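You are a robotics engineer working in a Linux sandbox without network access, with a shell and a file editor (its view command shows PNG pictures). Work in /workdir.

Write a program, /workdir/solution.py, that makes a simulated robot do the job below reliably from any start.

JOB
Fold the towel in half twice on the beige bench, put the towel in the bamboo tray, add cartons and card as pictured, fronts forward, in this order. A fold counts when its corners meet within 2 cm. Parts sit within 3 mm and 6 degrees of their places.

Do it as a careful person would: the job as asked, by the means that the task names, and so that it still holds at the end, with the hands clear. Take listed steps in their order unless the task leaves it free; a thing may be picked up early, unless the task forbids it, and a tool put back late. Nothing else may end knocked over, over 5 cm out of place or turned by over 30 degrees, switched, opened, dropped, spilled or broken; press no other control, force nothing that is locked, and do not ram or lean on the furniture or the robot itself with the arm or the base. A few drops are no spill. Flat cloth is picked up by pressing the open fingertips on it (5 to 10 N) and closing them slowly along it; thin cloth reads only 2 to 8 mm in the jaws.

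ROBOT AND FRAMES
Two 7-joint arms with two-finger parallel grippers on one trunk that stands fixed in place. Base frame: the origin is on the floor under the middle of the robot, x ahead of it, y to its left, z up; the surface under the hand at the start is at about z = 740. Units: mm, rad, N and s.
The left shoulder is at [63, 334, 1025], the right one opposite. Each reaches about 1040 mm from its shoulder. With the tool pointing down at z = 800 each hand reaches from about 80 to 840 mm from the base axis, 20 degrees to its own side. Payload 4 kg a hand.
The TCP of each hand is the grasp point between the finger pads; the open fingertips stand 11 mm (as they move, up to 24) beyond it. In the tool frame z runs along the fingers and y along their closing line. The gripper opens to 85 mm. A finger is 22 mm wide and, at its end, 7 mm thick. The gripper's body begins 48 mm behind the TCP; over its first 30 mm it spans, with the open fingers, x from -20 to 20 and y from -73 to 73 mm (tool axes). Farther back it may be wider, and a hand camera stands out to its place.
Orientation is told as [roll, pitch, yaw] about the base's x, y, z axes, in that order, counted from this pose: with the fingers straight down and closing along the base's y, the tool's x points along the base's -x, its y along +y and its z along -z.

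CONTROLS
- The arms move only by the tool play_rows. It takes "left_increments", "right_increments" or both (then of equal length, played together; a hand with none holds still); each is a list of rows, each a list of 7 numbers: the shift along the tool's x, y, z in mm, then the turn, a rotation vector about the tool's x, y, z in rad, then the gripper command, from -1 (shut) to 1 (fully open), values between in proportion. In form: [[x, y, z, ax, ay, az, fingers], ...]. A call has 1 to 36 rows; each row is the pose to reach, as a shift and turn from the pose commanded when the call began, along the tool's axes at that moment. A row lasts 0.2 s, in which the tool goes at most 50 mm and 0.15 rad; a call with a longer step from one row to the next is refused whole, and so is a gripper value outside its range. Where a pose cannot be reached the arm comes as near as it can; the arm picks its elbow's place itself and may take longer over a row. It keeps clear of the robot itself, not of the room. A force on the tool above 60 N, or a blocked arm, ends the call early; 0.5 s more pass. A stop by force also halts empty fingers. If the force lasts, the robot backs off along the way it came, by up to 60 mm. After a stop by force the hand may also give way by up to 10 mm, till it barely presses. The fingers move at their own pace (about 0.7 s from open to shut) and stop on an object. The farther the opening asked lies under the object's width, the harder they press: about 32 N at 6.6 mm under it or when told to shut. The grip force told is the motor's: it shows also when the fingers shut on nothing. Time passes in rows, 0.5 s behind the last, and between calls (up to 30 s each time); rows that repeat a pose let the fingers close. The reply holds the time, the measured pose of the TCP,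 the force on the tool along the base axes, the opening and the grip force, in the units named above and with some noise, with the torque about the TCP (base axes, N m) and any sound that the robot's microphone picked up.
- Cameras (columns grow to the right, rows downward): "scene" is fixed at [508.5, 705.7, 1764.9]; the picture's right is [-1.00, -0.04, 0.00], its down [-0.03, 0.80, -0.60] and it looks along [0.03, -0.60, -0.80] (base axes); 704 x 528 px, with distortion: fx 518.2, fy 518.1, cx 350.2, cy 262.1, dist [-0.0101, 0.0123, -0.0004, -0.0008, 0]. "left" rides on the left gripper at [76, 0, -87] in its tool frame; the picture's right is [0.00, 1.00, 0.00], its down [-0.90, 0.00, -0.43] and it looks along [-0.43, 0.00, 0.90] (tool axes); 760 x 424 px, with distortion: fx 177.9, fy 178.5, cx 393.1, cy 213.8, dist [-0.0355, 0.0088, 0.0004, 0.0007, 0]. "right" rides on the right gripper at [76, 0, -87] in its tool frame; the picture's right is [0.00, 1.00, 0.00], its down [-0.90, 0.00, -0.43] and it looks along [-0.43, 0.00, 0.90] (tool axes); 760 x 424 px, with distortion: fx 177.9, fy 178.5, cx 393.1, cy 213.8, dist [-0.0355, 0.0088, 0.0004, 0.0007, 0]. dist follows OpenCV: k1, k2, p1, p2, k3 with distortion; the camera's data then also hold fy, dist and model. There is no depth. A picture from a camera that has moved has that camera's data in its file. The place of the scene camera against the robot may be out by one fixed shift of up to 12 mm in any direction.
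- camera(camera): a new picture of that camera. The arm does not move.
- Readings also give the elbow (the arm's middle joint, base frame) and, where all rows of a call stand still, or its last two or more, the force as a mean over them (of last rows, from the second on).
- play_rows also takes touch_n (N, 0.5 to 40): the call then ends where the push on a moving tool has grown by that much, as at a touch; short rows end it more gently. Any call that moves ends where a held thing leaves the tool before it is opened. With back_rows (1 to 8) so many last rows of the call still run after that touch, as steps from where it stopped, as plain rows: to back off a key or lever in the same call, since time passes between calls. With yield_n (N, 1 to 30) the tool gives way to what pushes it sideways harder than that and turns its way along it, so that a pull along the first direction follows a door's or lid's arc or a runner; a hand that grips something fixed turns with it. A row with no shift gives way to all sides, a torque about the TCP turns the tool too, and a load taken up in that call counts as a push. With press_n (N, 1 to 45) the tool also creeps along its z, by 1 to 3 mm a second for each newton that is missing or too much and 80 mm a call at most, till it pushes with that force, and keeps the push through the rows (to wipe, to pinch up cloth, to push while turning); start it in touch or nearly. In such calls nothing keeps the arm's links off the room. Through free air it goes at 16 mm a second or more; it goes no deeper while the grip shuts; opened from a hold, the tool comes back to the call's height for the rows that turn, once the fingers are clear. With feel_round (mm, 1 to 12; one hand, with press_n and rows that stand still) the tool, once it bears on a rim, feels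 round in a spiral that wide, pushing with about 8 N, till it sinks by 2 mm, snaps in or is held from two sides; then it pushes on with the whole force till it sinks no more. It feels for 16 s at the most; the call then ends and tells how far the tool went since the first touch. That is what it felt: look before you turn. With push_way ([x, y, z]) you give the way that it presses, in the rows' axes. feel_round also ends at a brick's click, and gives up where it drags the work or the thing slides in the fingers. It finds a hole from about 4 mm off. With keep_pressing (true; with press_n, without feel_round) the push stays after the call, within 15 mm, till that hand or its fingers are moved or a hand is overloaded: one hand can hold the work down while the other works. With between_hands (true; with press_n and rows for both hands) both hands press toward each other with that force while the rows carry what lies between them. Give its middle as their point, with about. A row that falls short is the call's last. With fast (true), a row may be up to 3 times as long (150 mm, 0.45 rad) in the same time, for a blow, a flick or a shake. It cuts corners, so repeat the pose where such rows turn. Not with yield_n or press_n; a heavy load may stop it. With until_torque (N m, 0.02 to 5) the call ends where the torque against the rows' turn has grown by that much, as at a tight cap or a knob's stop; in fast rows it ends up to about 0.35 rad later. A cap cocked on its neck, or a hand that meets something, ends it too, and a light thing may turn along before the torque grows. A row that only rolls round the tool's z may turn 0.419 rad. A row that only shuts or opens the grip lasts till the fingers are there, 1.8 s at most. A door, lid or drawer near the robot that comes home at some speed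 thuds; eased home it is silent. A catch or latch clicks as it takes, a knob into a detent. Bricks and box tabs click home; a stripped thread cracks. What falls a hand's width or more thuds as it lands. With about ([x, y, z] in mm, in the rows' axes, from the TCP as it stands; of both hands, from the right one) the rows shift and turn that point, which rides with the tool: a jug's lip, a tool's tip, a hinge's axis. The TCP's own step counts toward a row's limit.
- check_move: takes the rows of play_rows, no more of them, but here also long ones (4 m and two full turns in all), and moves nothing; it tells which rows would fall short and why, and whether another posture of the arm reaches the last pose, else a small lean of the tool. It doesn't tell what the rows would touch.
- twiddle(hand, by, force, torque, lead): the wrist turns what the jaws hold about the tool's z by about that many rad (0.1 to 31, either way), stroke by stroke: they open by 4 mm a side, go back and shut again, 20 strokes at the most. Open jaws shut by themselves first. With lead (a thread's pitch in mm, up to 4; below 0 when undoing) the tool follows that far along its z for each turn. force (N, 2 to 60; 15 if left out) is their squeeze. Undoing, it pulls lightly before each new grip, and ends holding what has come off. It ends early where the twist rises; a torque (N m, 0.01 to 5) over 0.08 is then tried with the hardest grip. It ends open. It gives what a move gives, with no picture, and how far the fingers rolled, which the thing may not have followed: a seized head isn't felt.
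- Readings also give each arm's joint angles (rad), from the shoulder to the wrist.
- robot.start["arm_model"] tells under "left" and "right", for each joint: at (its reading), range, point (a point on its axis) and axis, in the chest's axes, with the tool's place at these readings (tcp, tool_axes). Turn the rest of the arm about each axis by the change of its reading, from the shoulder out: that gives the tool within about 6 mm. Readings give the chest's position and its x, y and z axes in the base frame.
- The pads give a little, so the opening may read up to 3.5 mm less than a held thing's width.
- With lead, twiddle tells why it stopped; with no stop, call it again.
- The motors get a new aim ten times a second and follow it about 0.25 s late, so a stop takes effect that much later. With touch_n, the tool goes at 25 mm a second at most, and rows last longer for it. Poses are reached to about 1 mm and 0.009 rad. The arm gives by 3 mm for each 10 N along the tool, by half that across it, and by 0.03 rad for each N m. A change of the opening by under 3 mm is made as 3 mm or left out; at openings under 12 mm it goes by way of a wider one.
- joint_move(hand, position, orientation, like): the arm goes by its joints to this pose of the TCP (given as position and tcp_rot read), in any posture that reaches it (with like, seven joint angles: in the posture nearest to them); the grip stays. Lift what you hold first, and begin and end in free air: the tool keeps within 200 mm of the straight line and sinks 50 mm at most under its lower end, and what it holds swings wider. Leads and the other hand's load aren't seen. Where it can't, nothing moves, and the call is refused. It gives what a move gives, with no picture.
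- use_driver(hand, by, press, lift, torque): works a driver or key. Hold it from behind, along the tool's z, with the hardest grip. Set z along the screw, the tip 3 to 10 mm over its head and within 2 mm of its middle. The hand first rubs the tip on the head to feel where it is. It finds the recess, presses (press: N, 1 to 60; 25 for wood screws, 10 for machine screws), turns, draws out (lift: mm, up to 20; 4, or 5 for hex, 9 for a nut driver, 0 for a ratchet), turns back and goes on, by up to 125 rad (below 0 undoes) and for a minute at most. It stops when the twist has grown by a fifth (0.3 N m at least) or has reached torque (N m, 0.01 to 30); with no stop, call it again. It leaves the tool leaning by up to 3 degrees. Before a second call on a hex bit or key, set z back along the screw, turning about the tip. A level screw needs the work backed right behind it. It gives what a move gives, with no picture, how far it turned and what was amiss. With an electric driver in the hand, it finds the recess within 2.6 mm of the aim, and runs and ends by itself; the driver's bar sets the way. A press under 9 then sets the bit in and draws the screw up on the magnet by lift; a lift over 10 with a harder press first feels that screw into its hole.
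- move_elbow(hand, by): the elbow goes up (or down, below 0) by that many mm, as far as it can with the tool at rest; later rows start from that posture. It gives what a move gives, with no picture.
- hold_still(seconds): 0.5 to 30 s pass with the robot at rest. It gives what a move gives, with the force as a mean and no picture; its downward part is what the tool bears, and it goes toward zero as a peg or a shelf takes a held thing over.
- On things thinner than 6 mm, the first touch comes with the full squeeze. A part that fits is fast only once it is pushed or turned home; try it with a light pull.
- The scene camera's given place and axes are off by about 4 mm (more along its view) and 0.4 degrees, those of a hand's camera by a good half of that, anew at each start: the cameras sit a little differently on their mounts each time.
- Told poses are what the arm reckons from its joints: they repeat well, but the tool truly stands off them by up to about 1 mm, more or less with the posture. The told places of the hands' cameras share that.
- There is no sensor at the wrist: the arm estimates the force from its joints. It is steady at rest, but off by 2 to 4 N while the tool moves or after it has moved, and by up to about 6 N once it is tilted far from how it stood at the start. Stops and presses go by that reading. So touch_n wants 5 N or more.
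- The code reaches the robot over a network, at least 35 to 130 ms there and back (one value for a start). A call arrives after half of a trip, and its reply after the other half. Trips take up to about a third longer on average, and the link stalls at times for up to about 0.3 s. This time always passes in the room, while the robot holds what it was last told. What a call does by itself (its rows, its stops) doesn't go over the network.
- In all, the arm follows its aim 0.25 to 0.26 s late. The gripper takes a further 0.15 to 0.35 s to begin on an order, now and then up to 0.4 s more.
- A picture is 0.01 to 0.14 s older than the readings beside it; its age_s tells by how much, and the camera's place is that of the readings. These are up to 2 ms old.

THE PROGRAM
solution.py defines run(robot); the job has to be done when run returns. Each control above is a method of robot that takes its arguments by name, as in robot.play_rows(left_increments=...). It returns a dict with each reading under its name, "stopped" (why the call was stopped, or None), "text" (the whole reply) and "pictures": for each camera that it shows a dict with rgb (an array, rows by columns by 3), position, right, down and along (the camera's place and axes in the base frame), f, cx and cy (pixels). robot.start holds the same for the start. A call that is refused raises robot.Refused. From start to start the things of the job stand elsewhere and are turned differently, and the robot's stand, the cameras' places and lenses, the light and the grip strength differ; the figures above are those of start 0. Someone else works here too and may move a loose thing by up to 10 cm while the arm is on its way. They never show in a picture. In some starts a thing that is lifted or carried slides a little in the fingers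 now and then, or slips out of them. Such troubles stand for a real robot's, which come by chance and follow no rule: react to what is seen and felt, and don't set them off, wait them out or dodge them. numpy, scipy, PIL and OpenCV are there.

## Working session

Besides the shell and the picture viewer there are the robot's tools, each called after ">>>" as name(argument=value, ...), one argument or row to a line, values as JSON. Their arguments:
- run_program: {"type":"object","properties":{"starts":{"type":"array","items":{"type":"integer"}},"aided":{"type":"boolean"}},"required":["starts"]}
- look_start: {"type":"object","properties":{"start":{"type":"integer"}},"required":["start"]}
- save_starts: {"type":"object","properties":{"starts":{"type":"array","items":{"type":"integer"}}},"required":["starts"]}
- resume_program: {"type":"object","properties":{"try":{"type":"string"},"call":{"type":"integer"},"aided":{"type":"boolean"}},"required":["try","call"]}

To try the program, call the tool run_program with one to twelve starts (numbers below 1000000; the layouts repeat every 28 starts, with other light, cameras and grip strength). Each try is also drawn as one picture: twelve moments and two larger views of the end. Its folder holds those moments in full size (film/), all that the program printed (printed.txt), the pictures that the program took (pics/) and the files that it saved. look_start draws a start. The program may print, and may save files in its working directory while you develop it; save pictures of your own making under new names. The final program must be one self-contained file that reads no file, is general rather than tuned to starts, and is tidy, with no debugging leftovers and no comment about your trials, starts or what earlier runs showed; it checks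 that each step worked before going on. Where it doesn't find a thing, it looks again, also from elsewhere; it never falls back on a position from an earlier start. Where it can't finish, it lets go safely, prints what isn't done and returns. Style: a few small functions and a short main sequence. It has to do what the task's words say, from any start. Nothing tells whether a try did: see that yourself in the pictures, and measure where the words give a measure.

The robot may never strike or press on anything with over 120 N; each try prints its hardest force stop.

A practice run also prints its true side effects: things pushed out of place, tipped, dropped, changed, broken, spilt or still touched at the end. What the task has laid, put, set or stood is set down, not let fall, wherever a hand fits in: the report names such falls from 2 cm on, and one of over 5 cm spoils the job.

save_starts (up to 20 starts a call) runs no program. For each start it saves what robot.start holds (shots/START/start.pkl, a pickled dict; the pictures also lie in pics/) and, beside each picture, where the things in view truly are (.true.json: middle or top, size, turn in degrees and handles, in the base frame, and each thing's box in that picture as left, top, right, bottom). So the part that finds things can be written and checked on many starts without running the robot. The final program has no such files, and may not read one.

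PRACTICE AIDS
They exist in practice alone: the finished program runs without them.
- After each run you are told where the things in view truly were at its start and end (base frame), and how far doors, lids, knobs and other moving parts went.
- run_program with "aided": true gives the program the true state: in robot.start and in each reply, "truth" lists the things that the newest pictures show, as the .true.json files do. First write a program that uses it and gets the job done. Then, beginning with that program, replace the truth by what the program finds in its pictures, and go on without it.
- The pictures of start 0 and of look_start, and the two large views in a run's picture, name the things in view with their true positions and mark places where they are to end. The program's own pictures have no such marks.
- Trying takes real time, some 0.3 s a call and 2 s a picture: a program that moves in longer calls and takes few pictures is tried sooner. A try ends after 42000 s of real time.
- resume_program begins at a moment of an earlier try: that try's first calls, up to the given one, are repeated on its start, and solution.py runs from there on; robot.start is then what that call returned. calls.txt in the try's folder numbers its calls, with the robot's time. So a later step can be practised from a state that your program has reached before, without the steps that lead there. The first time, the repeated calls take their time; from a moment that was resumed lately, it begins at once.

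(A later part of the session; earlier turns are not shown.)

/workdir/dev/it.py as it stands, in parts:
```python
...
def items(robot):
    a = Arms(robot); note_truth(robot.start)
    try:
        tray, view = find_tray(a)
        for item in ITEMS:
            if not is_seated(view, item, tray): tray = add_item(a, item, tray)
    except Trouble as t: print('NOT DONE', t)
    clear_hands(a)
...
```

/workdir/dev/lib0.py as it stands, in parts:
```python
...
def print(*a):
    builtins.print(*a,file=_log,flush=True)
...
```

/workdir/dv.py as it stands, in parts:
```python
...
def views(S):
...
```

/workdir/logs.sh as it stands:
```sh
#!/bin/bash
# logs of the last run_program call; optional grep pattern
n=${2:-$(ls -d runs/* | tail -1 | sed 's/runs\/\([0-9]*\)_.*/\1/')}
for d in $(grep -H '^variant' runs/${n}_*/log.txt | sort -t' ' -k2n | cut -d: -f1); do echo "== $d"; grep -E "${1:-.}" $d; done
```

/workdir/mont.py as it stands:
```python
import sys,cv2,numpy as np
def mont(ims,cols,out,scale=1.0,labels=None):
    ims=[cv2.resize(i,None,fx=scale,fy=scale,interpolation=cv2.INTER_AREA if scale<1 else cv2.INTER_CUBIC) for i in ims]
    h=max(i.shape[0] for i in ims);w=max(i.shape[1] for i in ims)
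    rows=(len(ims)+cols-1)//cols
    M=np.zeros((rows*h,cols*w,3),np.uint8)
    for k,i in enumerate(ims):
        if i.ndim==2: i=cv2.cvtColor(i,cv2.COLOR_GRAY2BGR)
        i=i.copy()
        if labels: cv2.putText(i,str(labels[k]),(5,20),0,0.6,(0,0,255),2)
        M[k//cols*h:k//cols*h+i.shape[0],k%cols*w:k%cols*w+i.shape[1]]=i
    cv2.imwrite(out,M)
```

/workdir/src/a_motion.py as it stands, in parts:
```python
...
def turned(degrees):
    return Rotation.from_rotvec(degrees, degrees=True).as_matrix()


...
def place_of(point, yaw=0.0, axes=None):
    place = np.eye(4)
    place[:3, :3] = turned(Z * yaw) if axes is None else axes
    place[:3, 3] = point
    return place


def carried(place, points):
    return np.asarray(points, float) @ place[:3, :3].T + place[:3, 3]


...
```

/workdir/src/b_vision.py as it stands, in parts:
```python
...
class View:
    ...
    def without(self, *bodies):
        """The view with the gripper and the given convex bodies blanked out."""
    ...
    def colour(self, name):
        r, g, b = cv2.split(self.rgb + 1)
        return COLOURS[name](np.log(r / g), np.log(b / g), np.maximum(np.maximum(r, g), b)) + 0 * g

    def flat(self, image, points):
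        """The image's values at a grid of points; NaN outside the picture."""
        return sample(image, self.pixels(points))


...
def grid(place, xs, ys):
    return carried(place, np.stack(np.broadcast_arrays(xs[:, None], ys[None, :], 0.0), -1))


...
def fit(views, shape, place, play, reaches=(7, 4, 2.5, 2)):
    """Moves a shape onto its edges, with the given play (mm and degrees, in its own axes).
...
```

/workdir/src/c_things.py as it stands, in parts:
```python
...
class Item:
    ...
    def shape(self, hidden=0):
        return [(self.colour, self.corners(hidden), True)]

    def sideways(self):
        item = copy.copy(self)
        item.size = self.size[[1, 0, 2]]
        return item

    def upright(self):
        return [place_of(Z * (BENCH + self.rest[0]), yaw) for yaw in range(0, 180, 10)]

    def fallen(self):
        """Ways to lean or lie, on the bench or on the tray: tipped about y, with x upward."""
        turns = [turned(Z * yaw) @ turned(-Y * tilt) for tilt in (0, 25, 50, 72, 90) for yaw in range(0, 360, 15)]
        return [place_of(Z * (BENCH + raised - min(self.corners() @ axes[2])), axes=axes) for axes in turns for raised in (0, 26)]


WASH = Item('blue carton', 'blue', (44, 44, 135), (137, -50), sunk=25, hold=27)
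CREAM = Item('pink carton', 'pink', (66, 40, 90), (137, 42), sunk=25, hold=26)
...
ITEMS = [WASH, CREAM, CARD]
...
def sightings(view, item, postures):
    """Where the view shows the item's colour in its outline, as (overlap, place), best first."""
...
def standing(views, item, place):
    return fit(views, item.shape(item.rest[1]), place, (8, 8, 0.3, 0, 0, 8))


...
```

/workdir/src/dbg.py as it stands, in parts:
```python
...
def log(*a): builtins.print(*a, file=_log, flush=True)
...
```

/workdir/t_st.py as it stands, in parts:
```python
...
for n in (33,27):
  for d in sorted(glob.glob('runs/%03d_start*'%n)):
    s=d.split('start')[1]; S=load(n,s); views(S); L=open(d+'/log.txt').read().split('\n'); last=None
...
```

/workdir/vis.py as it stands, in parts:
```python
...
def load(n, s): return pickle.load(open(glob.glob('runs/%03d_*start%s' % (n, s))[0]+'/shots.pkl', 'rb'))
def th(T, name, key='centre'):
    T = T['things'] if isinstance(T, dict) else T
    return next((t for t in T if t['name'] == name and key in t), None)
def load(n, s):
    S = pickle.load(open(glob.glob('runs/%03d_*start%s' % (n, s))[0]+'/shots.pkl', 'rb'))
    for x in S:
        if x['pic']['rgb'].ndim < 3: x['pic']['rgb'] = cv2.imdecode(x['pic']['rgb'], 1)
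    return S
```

```bash
cd /workdir; cat > r.sh <<'E'
#!/bin/bash
./logs.sh '^(DROP|SURV|!|# (survey|ends|standing|in hand)|> (stand_up|put_back|add_item)|SEAT)' $1 | sed -E 's/np.float64//g; s/[()]//g; s/\.0\b//g; s/, /,/g; s/^# //; s/standing [a-z]* /st/; s/in hand /h/; s/ +/ /g; s/== runs\/[0-9]*_start([0-9]*).*/@\1/; s/SEAT (.)[a-z]* False.*tilt/S\1/; s/ = (None|<.*)//' | cut -c1-110 | uniq | tr '\n' ';' | tr '@' '\n' | cut -c1-${2:-1100}; echo
E
chmod +x r.sh; ./r.sh 040
```

```text
576;st0.95 1;DROP blue 7 [131,47,-50] yaw -86 tilt 90;st0.51 0.14;survey [1,1,1,1];ends [[0.17,0.42],[0.53,0.53]];SURV blue [44,44,135],[690,-104,761],91 true [691,-105,762] 90;h0.64 [-1.9 -0.2 -3.5];h0.59 [ 4. 1.5 -2.2];> stand_up blue;Sb 0;st0.9 0.69;h0.91 [-0.1 -0.9 -1.1];h0.89 [-0.3 -0.9 -0.8];h0.86 [-0.4 -0.7 -0.9];h0.86 [-0.4 -0.7 -1. ];h0.87 [-0.4 -1. -0.9];h0.73 [-0.4 -3.1 -0.8];SEAT blue True [0,1,0] yaw -90 tilt 0;> add_item blue;st0.76 0.54;survey [0.63,0.66,0.9,0.89];ends [[0.1,0.13],[0.02,0.03]];SURV pink [40,66,90],[697,-231,759],89 true [697,-231,760] 90;! pick the pink carton is no longer where it was;st0.75 0.26;survey [0.64,0.64,0.98,0.98];ends [[0.1,0.13],[0.02,0.03]];SURV pink [40,66,90],[697,-231,759],90 true [697,-231,760] 90;h0.96 [-1.2 1.8 -4.5];h0.89 [ 7.8 2.8 -2.6];> stand_up pink;Sp 0;st0.96 1;h0.79 [ 0.1 -0.6 -1.3];h0.8 [-0.2 -0.4 -2.5];h0.81 [-0.2 -0.3 -2.1];h0.79 [-0.2 -0.4 -1.7];h0.79 [-0.2 -0.4 -2.3];h0.62 [ 0. 1. -1.8];SEAT pink True [-1,2,1] yaw -90 tilt 0;> add_item pink;
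573;st0.94 1;DROP blue 5 [-12,34,24] yaw -139 tilt 0;st0.76 0.36;survey [0.54,0.69,0.54,0.69];ends [[1.03,0.03],[0,0]];SURV blue [44,44,135],[544,-169,836],4 true [548,-168,837] 0;h0.93 [ 6.2 5.4 -0. ];h0.91 [-7.8 -2.8 0.4];> stand_up blue;Sb 0;st0.93 1;h0.94 [ 0.2 0.1 -0.9];h0.95 [-0.2 -0.3 -0.6];h0.9 [-0.1 0.1 -4.4];h0.9 [ 0. -0.7 -4.4];h0.78 [-0.1 -4.9 -4.1];SEAT blue True [0,1,0] yaw -90 tilt 0;> add_item blue;st0.95 1;DROP pink 10 [-114,28,-6] yaw -90 tilt 91;st0.66 0.27;survey [0.56,0.55,0.72,0.71];ends [[1.12,1.13],[0.15,0.14]];SURV pink [40,66,90],[447,-80,792],91 true [446,-82,784] 91;! pick the pink carton is no longer where it was;Sp 91;st0.64 0.19;survey [0.58,0.69,0.72,0.7];ends [[1.12,1.13],[0.14,0.13]];SURV pink [40,66,90],[448,-80,791],94 true [446,-82,784] 91;! pick the pink carton is no longer where it was;Sp 91;st0.65 0.29;survey [0.59,0.47,0.63,0.68];ends [[0.08,0.12],[1.13,1.14]];SURV pink [40,66,90],[448,-80,788],100 true [446,-82,784] 91;! pick the pink carton is no longer where it was;Sp 91;st0.64 0.26;survey [0.33,0.51,0.68,0.7];ends [[0.12,0.08],[1.13,1.14]]
577;st0.92 0.73;DROP blue 3 [71,-63,-32] yaw -21 tilt 107;survey [1,1,1,1];ends [[0.26,0.29],[0.53,0.37]];SURV blue [44,44,135],[732,-264,778],107 true [731,-265,781] 107;! pick the blue carton is not between the fingers;Sb 106;survey [1,1,1,1];ends [[0.27,0.32],[0.53,0.41]];SURV blue [44,44,135],[734,-267,778],106 true [733,-267,780] 106;! pick the blue carton is not between the fingers;Sb 106;survey [1,1,1,1];ends [[0.31,0.29],[0.54,0.39]];SURV blue [44,44,135],[738,-269,777],106 true [737,-269,780] 106;h0.97 [ 3.1 -0.3 -3.1];h1 [0.9 0.3 6.7];> stand_up blue;Sb 0;st0.93 1;! carry stopped in row 5 right hand: the held thing left the tool; the commanded pose is now the measured one;Sb 0;st0.93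 1;h0.88 [-1.2 -0.4 -0.9];h0.82 [-0.1 -1.1 -0.9];h0.82 [-0.2 -1.4 -0.8];h0.83 [ 0.2 -1.3 -0.8];h0.81 [ 0.2 -1.3 -0.9];h0.71 [-0.2 -4.6 -0.5];SEAT blue True [2,1,0] yaw -92 tilt 0;> add_item blue;st0.94 1;DROP pink 10 [-101,29,-6] yaw -92 tilt 89;st0.62 0.2;survey [0.59,0.6,0.77,0.76];ends [[1.15,1.14],[0.16,0.17]];SURV pink [40,66,90],[561,-85,792],91 true [560,-86,784] 89;! pick the pink carton
574;st0.92 1;DROP blue 10 [-58,55,-36] yaw 2 tilt 91;survey [0.36,0.94,0.36,0.94];ends [[0.24,0.28],[0.49,0.36]];SURV blue [44,44,135],[701,-145,774],93 true [702,-147,777] 91;! pick a pose was not reached;! add_item a pose was not reached;
575;st0.91 0.99;DROP blue 10 [105,-40,-50] yaw -102 tilt 90;st0.64 0.17;survey [0.9,0.9,0.9,0.9];ends [[0.53,0.26],[0.36,0.28]];SURV blue [44,44,135],[866,-292,762],90 true [865,-292,762] 90;h0.08 [ 0.5 -0.1 -24.7];! carry the blue carton is not seen in the fingers;! stand_up the blue carton is not seen in the fingers;> put_back blue;Sb 90;st0.63 0.17;survey [0.86,0.85,0.86,0.85];ends [[0,0.27],[0.36,0.27]];SURV blue [44,44,135],[866,-290,762],91 true [865,-292,762] 90;h0.89 [ 1.5 -0.7 0.3];h0.82 [ 0.6 0.4 -1.2];> stand_up blue;Sb 180;st0.93 1;! examine a pose was not reached;! find_item a pose was not reached;! add_item a pose was not reached;
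578;st0.91 1;DROP blue 7 [-100,-182,-50] yaw 167 tilt 90;st0.56 0.14;survey [1,1,1,1];ends [[0.57,0.51],[0.32,0.45]];SURV blue [44,44,135],[510,-383,759],90 true [510,-384,762] 90;h0.81 [ 0.2 1.4 -1.9];h0.95 [14. 5.1 -2.5];> stand_up blue;Sb 0;st0.83 0.72;h0.94 [ 0.1 -1.1 -1.6];h0.94 [-0.1 -0.8 -1.3];h0.93 [-0.2 -0.7 -1.3];h0.81 [-0.1 -0.1 -1.3];SEAT blue True [0,2,0] yaw -90 tilt 0;> add_item blue;st0.86 0.67;DROP pink 8 [-56,-49,17] yaw -180 tilt 24;st0.85 0.7;! pick the pink carton is no longer where it was;Sp 24;st0.82 0.71;! pick the pink carton is no longer where it was;Sp 24;st0.85 0.68;! pick the pink carton is no longer where it was;Sp 24;st0.83 0.65;! pick the pink carton is no longer where it was;Sp 24;st0.84 0.65;! pick the pink carton is no longer where it was;Sp 24;st0.86 0.66;! pick the pink carton is no longer where it was;Sp 24;st0.85 0.55;survey [0.99,0.99,0.99,0.42];ends [[0.03,0.07],[0.02,0.01]];SURV pink [66,40,90],[554,-159,806],23 true [554,-159,807] 24;! pick a pose was not reached;! add_item a pose was not reached;
572;st0.86 1;DROP blue 2 [-72,-165,-50] yaw 91 tilt 90;st0.51 0.13;survey [0.83,0.83,0.83,0.83];ends [[0.41,0.34],[0.19,0.27]];SURV blue [44,44,135],[487,-467,757],90 true [488,-467,762] 90;h0.8 [ 0.3 0.9 -2.6];h0.77 [ 0.6 0.5 -0.7];> stand_up blue;Sb 0;! find_item the blue carton was not found;! add_item the blue carton was not found;
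579;st0.93 1;DROP blue 9 [-235,-84,-42] yaw -89 tilt 90;survey [0.51,0.48,0.51,0.48];SURV blue None true [375,-386,771] 90;survey [0.51,0.48,0.51,0.48];SURV blue None true [375,-386,771] 90;survey [0.58,0.58,0.58,0.58];ends [[0.26,0.21],[0.14,0.09]];SURV blue [44,44,135],[378,-378,782],64 true [375,-386,771] 90;! pick the blue carton is no longer where it was;Sb 90;survey [0.45,0.47,0.45,0.47];SURV blue None true [375,-386,771] 90;survey [0.44,0.4,0.44,0.4];SURV blue None true [375,-386,771] 90;survey [0.58,0.57,0.58,0.57];ends [[0.25,0.23],[0.15,0.1]];SURV blue [44,44,135],[378,-379,781],67 true [375,-386,771] 90;! pick the blue carton is no longer where it was;Sb 90;survey [0.53,0.52,0.53,0.52];SURV blue None true [375,-386,771] 90;survey [0.47,0.45,0.47,0.45];SURV blue None true [375,-386,771] 90;survey [0.57,0.57,0.57,0.57];ends [[0.24,0.21],[0.15,0.08]];SURV blue [44,44,135],[378,-379,781],67 true [375,-386,771] 90;! pick the blue carton is no longer where it was;Sb 90;survey [0.49,0.47,0.49,0.47];SURV blue None true [375,-386,771] 90;survey [0.5,0.49,0.5,0.49];SURV blue None tr
```

```bash
cd /workdir; for s in 574 575 578; do echo == $s; grep -B9 -m1 "^! .*a pose was not" runs/040_start$s/log.txt | grep "^  \[" | cut -c1-330; done; echo; grep -A22 "> stand_up" runs/040_start572/log.txt | cut -c1-150
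```

```text
== 574
  [179] r [719,-162,940,-20,0,0] e=[-0.5,-0.2,-0.2,-0.3,-0.1,-0.2] F=[-1.1,-0.5,-0.2] w=85.1 ff=0.1 q7=2.5 q3=-0.3 []  
  [183] r [605,-142,920,-72,-3,24] e=[-99.5,-49.0,84.7,17.3,0.8,-8.7] F=[0.9,0.8,-1.4] w=85.1 ff=0.0 q7=1.5 q3=-0.1 [] a pose was not reached NOTE ['right hand out of reach, approached as far as the arm can: row 11 (row 11: joint 6 at its end (1 is at the shoulder); short by 10.0 mm and 0.122 rad)']
== 575
  [227] r [480,-331,1040,-90,0,0] e=[-0.1,-0.6,0.4,0.2,0.1,-0.1] F=[0.1,-2.4,-1.3] w=84.0 ff=0.2 q7=-1.3 q3=1.0 []  
  [229] r [502,-29,1019,-90,0,0] e=[1.5,0.8,-0.6,-0.3,-0.4,0.1] F=[-1.2,-2.1,0.1] w=84.0 ff=0.1 q7=-1.8 q3=0.8 []  
  [231] r [542,-46,940,-90,0,0] e=[-0.1,0.2,0.3,0.2,0.3,-0.3] F=[-0.4,-0.1,1.4] w=84.0 ff=0.1 q7=-1.7 q3=0.8 []  
  [236] r [540,6,940,-181,0,0] e=[1.4,-52.7,-0.4,89.2,0.3,-0.1] F=[1.4,-1.6,0.5] w=84.0 ff=0.0 q7=-3.1 q3=2.0 [] a pose was not reached NOTE ['right hand out of reach, approached as far as the arm can: row 15 (row 15: joint 6, 7 at its end (1 is at the shoulder); short by 5.0 mm and 0.105 rad)']
== 578
  [333] r [616,-178,940,-20,0,0] e=[0.6,0.5,-0.1,-0.1,-0.0,-0.1] F=[0.5,0.1,-0.2] w=85.2 ff=0.0 q7=2.1 q3=-1.0 []  
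  [336] r [578,-161,919,-2,-5,29] e=[6.1,-3.8,33.6,-2.6,0.5,-4.7] F=[-2.9,-0.6,1.4] w=85.2 ff=0.0 q7=2.7 q3=-0.5 [] a pose was not reached NOTE ['right hand out of reach, approached as far as the arm can: row 7 (row 7: joint 6 at its end (1 is at the shoulder); short by 8.0 mm and 0.087 rad)']

> stand_up blue = None
  [187] r [532,-44,846,-160,26,-72] e=[-0.4,-0.2,0.1,0.3,-0.1,0.3] F=[-0.6,-2.5,-1.9] w=64.4 ff=0.2 q7=-0.4 q3=0.3 []  
  [188] r [532,-44,908,-160,26,-71] e=[-0.4,-0.1,0.0,0.1,0.0,0.1] F=[-1.9,-4.0,-2.1] w=64.4 ff=0.0 q7=-0.3 q3=0.3 []  
  [193] r [439,-310,970,-90,0,0] e=[-1.6,0.0,-0.2,-0.3,0.3,-0.1] F=[2.7,0.5,-0.5] w=84.4 ff=0.0 q7=1.1 q3=-1.1 []  
  pic 23 right view:lookout
> find_tray = (<420.3,-251.0,739.9|0.1>,)
> is_seated blue = False
SEAT blue False [-22, 261, -6] yaw -160.0 tilt 0
  [194] r [480,-330,1039,-90,0,0] e=[0.5,0.4,-0.8,0.2,-0.2,-0.1] F=[-0.1,0.5,-2.0] w=84.4 ff=0.1 q7=1.1 q3=-1.1 []  
  pic 24 right view:lookout
  [198] r [501,-30,1021,-90,0,0] e=[0.9,0.1,1.0,-0.1,0.2,0.2] F=[0.9,-0.3,-2.2] w=84.4 ff=0.2 q7=0.6 q3=-0.9 []  
  pic 25 right view:lookout
  [201] r [600,-400,980,-90,0,0] e=[-0.3,0.5,0.4,-0.0,-0.3,0.0] F=[-1.4,0.0,-2.6] w=84.4 ff=0.1 q7=1.3 q3=-1.0 []  
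  pic 26 right view:lookout
  [204] r [400,-421,980,-90,0,0] e=[-0.1,-0.6,0.5,-0.0,0.1,-0.1] F=[2.6,0.6,-0.7] w=84.4 ff=0.1 q7=1.4 q3=-1.2 []  
  pic 27 right view:lookout
  [207] r [600,-221,980,-90,0,0] e=[-0.4,-0.6,0.0,-0.0,0.1,-0.1] F=[3.7,-0.9,-1.1] w=84.4 ff=0.1 q7=1.0 q3=-0.9 []  
  pic 28 right view:lookout
  [210] r [481,-329,1041,-90,0,0] e=[1.2,0.8,1.1,-0.0,0.1,0.2] F=[0.9,0.3,-1.0] w=84.4 ff=0.0 q7=1.2 q3=-1.1 []  
  pic 29 right view:lookout
! find_item the blue carton was not found
! add_item the blue carton was not found
```

```bash
cd /workdir; cat > t_sv.py <<'E'
from dv import *
import re,sys
def surveys(n,s):
    S=load(n,s); views(S); L=open('runs/%03d_start%s/log.txt'%(n,s)).read().split('\n'); pics=[]
    for l in L:
        if l.startswith('  pic'): pics.append(int(l.split()[1]))
        if l.startswith('SURV'): yield [i for i in ITEMS if i.colour==l.split()[1]][0],[S[k] for k in pics[-2:]],l
if __name__=='__main__':
  ims=[]
  for s,k in ((573,1),(577,3),(575,0),(579,0),(576,0),(572,0)):
    it,xs,l=list(surveys(40,s))[k]
    ims.append(np.vstack([x['pic']['rgb'][20:300,280:500,::-1] for x in xs]))
  cv2.imwrite('v/a.png',np.hstack(ims))
E
python3 t_sv.py
```

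```text
(no output)
```

View /workdir/v/a.png

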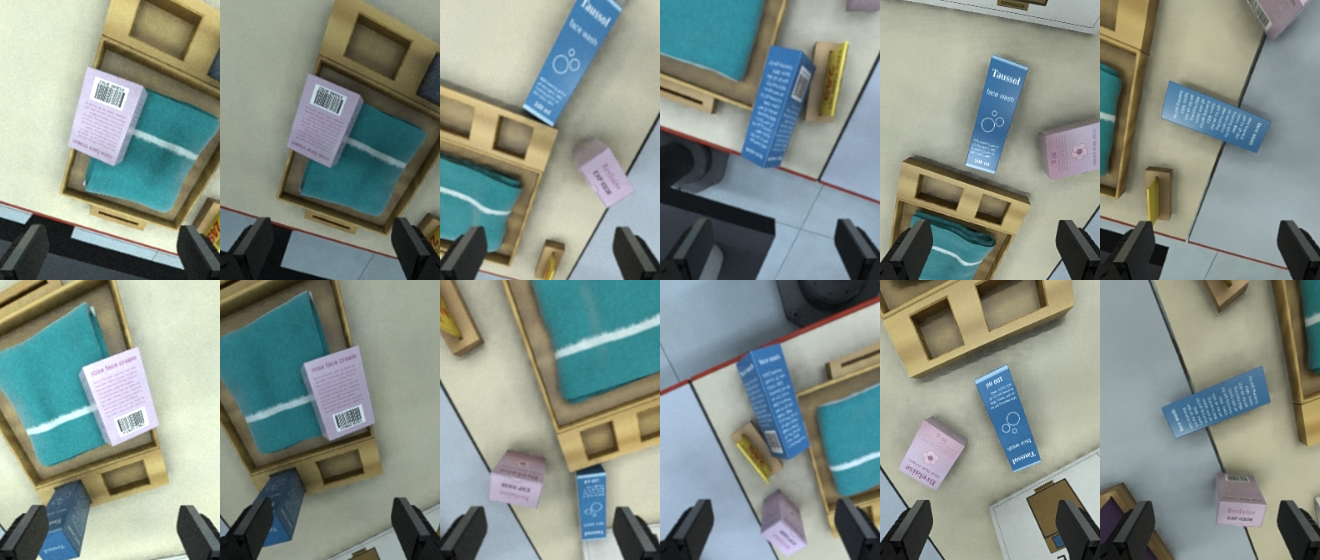

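```bash
cd /workdir; cat > t_i.py <<'E'
from dv import *
S=load(40,572); views(S); v=S[25]['v']
print([(round(o,2),p[:3,3]) for o,p in sightings(v,WASH,WASH.upright())], [(round(o,2),p[:3,3]) for o,p in sightings(v,WASH,WASH.fallen())])
a=S[25]['pic']['rgb'][:,200:620,::-1]; m=np.dstack([np.nan_to_num(v.colour('blue'))[:,200:620]*255]*3).astype('u1')
S=load(40,575); b=S[-1]['pic']['rgb'][:,200:620,::-1]
cv2.imwrite('v/a.png',np.hstack([a,m,b]))
E
python3 t_i.py
```

```text
[(0.23, array([531.29, -50.64, 740.  ])), (0.12, array([760.37, -84.03, 740.  ]))] [(0.33, array([553.77, -87.74, 749.3 ])), (0.3, array([ 833.5 , -126.33,  756.85]))]
```

View /workdir/v/a.png

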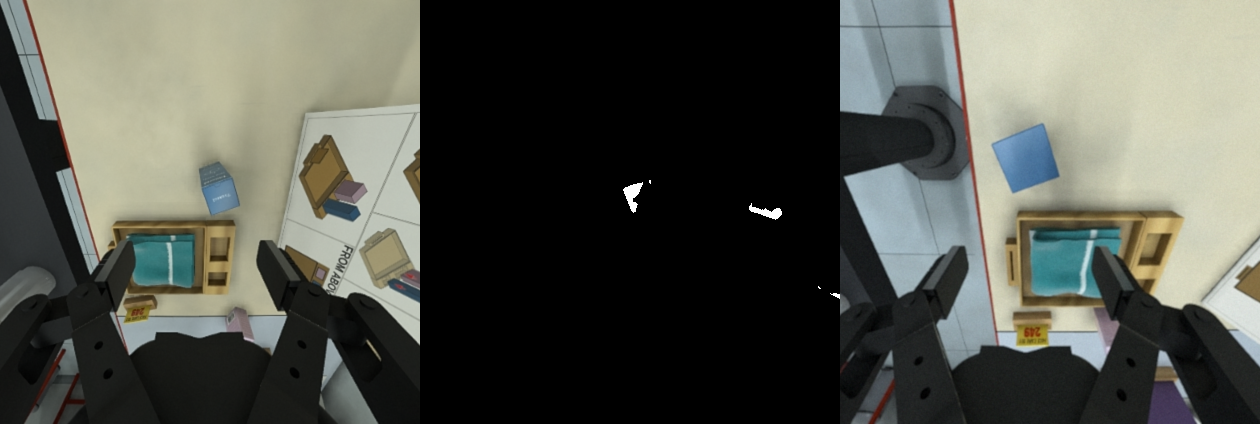

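```bash
cd /workdir; cat > t_i.py <<'E'
from dv import *
from t_sv import surveys
S=load(40,572); views(S); v=S[25]['v']
def lg(p): return np.round([np.log(p[0]/p[1]),np.log(p[2]/p[1]),p.max()],2)
for px in ((410,200),(425,190),(432,200),(415,175),(420,170),(450,330),(380,330),(700,400),(100,20)): print(px,lg(v.rgb[px[1],px[0]]))
ims={'blue':[],'pink':[]}
for s in range(572,580):
    seen=set()
    for it,xs,l in surveys(40,s):
        vs=[x['v'] for x in xs]; t=th(xs[0]['truth'],{'blue':'large wash carton','pink':'small cream carton'}[it.colour])
        key=(it.colour,tuple(np.round(np.array(t['centre'])/30)))
        if key in seen or t['tilt']<60: continue
        seen.add(key)
        fits=[(*fit(vs,w.shape(),g,(10,10,10,8,8,8),(12,8,5,3,2)),w) for w in (it,it.sideways()) for v in vs for _,g in sightings(v,w,w.fallen())[:1]]
        pl,sh,w=max(fits,key=lambda e:e[1]); W,D,H=w.size
        for v in vs:
            f=grid(pl@place_of([W/2,0,H],axes=turned(Y*90)),np.arange(-3,H+3,.5),np.arange(-D/2-2,D/2+2,.5))
            ims[it.colour].append(np.nan_to_num(v.flat(v.rgb,f)).astype('u1')[...,::-1])
rows=[np.hstack(r) for r in ims.values()]; W=max(r.shape[1] for r in rows)
cv2.imwrite('v/a.png',np.vstack([np.pad(r,((0,0),(0,W-r.shape[1]),(0,0))) for r in rows]))
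E
python3 t_i.py
```

```text
(410, 200) [ -0.34   0.17 151.02]
(425, 190) [ -0.24   0.12 153.77]
(432, 200) [ -0.22   0.11 144.  ]
(415, 175) [ -0.16   0.   101.12]
(420, 170) [ -0.16   0.   100.08]
(450, 330) [  0.12  -0.03 126.57]
(380, 330) [ -0.06  -0.02 160.15]
(700, 400) [ -0.04  -0.09 140.11]
(100, 20) [-0.05 -0.02 51.96]
```

View /workdir/v/a.png

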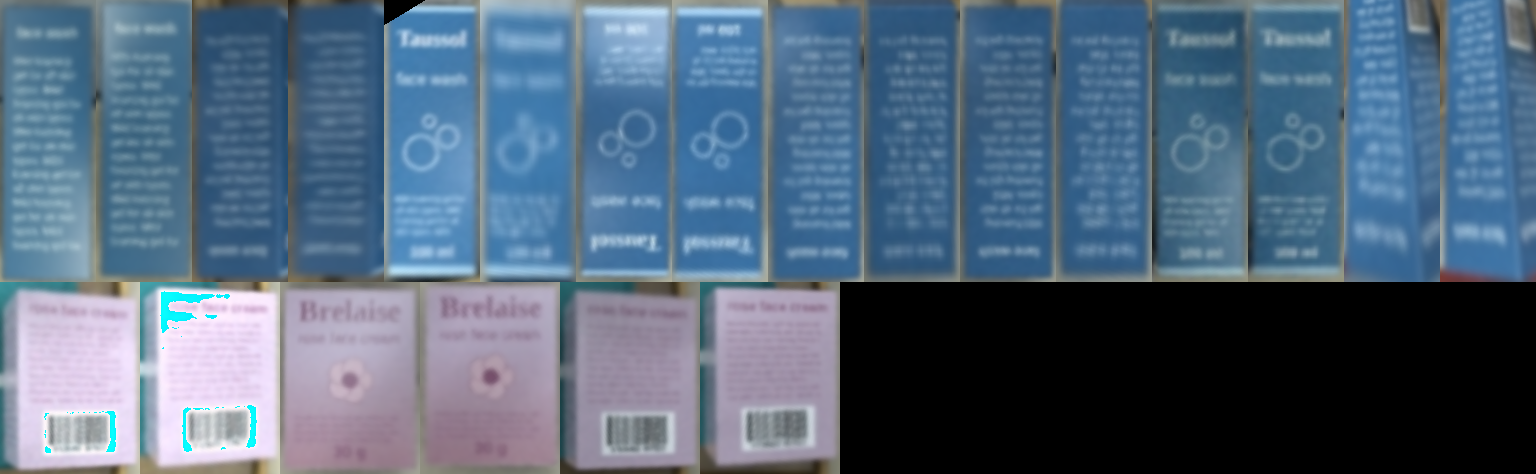

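```bash
cd /workdir; cat > t_top.py <<'E'
from dv import *
from t_sv import surveys
import glob,pickle,os,sys
NM={'blue':'large wash carton','pink':'small cream carton'}
cases=[]
if not os.path.exists('v/faces.pkl'):
  truth_top={(572,'blue'):0,(574,'blue'):1,(575,'blue'):0,(576,'blue'):1,(577,'blue'):1,(578,'blue'):0}
  def face(v,pl,size):
    W,D,H=size
    return v.flat(v.without().rgb,grid(pl@place_of([W/2,0,H],axes=turned(Y*90)),np.arange(0,H+.1,1),np.arange(-D/2,D/2+.1,1)))
  for n in (33,27):
    for d in sorted(glob.glob('runs/%03d_start*'%n)):
      s=d.split('start')[1]; S=load(n,s); views(S)
      for x in S:
        if x['cam']!='right' or x['width']['right']<80: continue
        for it in (WASH,CREAM):
            t=th(x['truth'],NM[it.colour])
            if not t or t.get('tilt',0)>3: continue
            pl=place_of(np.array(t['centre'])-Z*it.size[2]/2,t['yaw'])
            if pl[2,3]>743: continue
            pl,sh=standing([x['v']],it,pl)
            for k in range(4):
                size=it.size if k%2==0 else it.size[[1,0,2]]; p=pl@place_of([0,0,0],90*k)
                e=x['v'].eye-carried(p,[size[0]/2,0,size[2]/2]); q=(e@p[:3,0])/np.linalg.norm(e)**2
                if q<0.0022 or sh<0.7: continue
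                im=face(x['v'],p,size)
                if not np.isnan(im).any(): cases.append((it.colour,'st%d'%k,im))
  for s in range(572,579):
    for it,xs,l in list(surveys(40,s)):
        vs=[x['v'] for x in xs]; t=th(xs[0]['truth'],NM[it.colour])
        if t['tilt']<60 or any(c[1]=='ly%d'%s and c[0]==it.colour for c in cases): continue
        fits=[(*fit(vs,w.shape(),g,(10,10,10,8,8,8),(12,8,5,3,2)),w) for w in (it,it.sideways()) for v in vs for _,g in sightings(v,w,w.fallen())[:1]]
        pl,sh,w=max(fits,key=lambda e:e[1])
        for v in vs:
            im=face(v,pl,w.size); cases.append((it.colour,'ly%d'%s,im[::-1] if it is WASH and truth_top[s,'blue'] else im))
  pickle.dump(cases,open('v/faces.pkl','wb'))
cases=pickle.load(open('v/faces.pkl','rb'))
def ink_std(im,c):
    L=np.log(im[:,3:-3,:2].sum(2)+5); return np.std(L,axis=1)
def ink_hat(im,c):
    L=np.log(im[:,4:-4,:2].sum(2)+5)*(1 if c=='blue' else -1); L=np.nan_to_num(L).astype('f4')
    return cv2.morphologyEx(L,cv2.MORPH_TOPHAT,np.ones((17,1))).mean(1)
for nm,f in (('std',ink_std),('hat',ink_hat)):
  R={}
  for c,k,im in cases:
    p=f(im,c); sc=(lambda p:p[10:19].mean()-2*p[21:25].mean()) if c=='blue' else (lambda p:p[6:13].mean())
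    R.setdefault((c,k),[]).append(sc(p)-sc(p[::-1]))
  print(nm,' '.join('%s%s:%s'%(k[0][0],k[1],np.round(np.sort(v)[[0,len(v)//2]],2).tolist()) for k,v in sorted(R.items())).replace(', ',','))
E
python3 t_top.py
```

```text
std bly572:[-0.07999999821186066,-0.0] bly574:[0.20999999344348907,0.20999999344348907] bly575:[0.09000000357627869,0.1599999964237213] bly576:[0.10000000149011612,0.15000000596046448] bly577:[0.05000000074505806,0.1599999964237213] bly578:[0.029999999329447746,0.11999999731779099] ply573:[-0.029999999329447746,0.0] ply576:[-0.0,0.009999999776482582] ply577:[-0.05000000074505806,0.009999999776482582] pst2:[0.009999999776482582,0.009999999776482582]
hat bly572:[0.07999999821186066,0.33000001311302185] bly574:[0.25,0.30000001192092896] bly575:[0.009999999776482582,0.23000000417232513] bly576:[0.07999999821186066,0.4000000059604645] bly577:[0.2199999988079071,0.25] bly578:[0.3100000023841858,0.3400000035762787] ply573:[0.019999999552965164,0.05000000074505806] ply576:[0.05000000074505806,0.07999999821186066] ply577:[0.019999999552965164,0.05999999865889549] pst2:[-0.07000000029802322,-0.05999999865889549]
```

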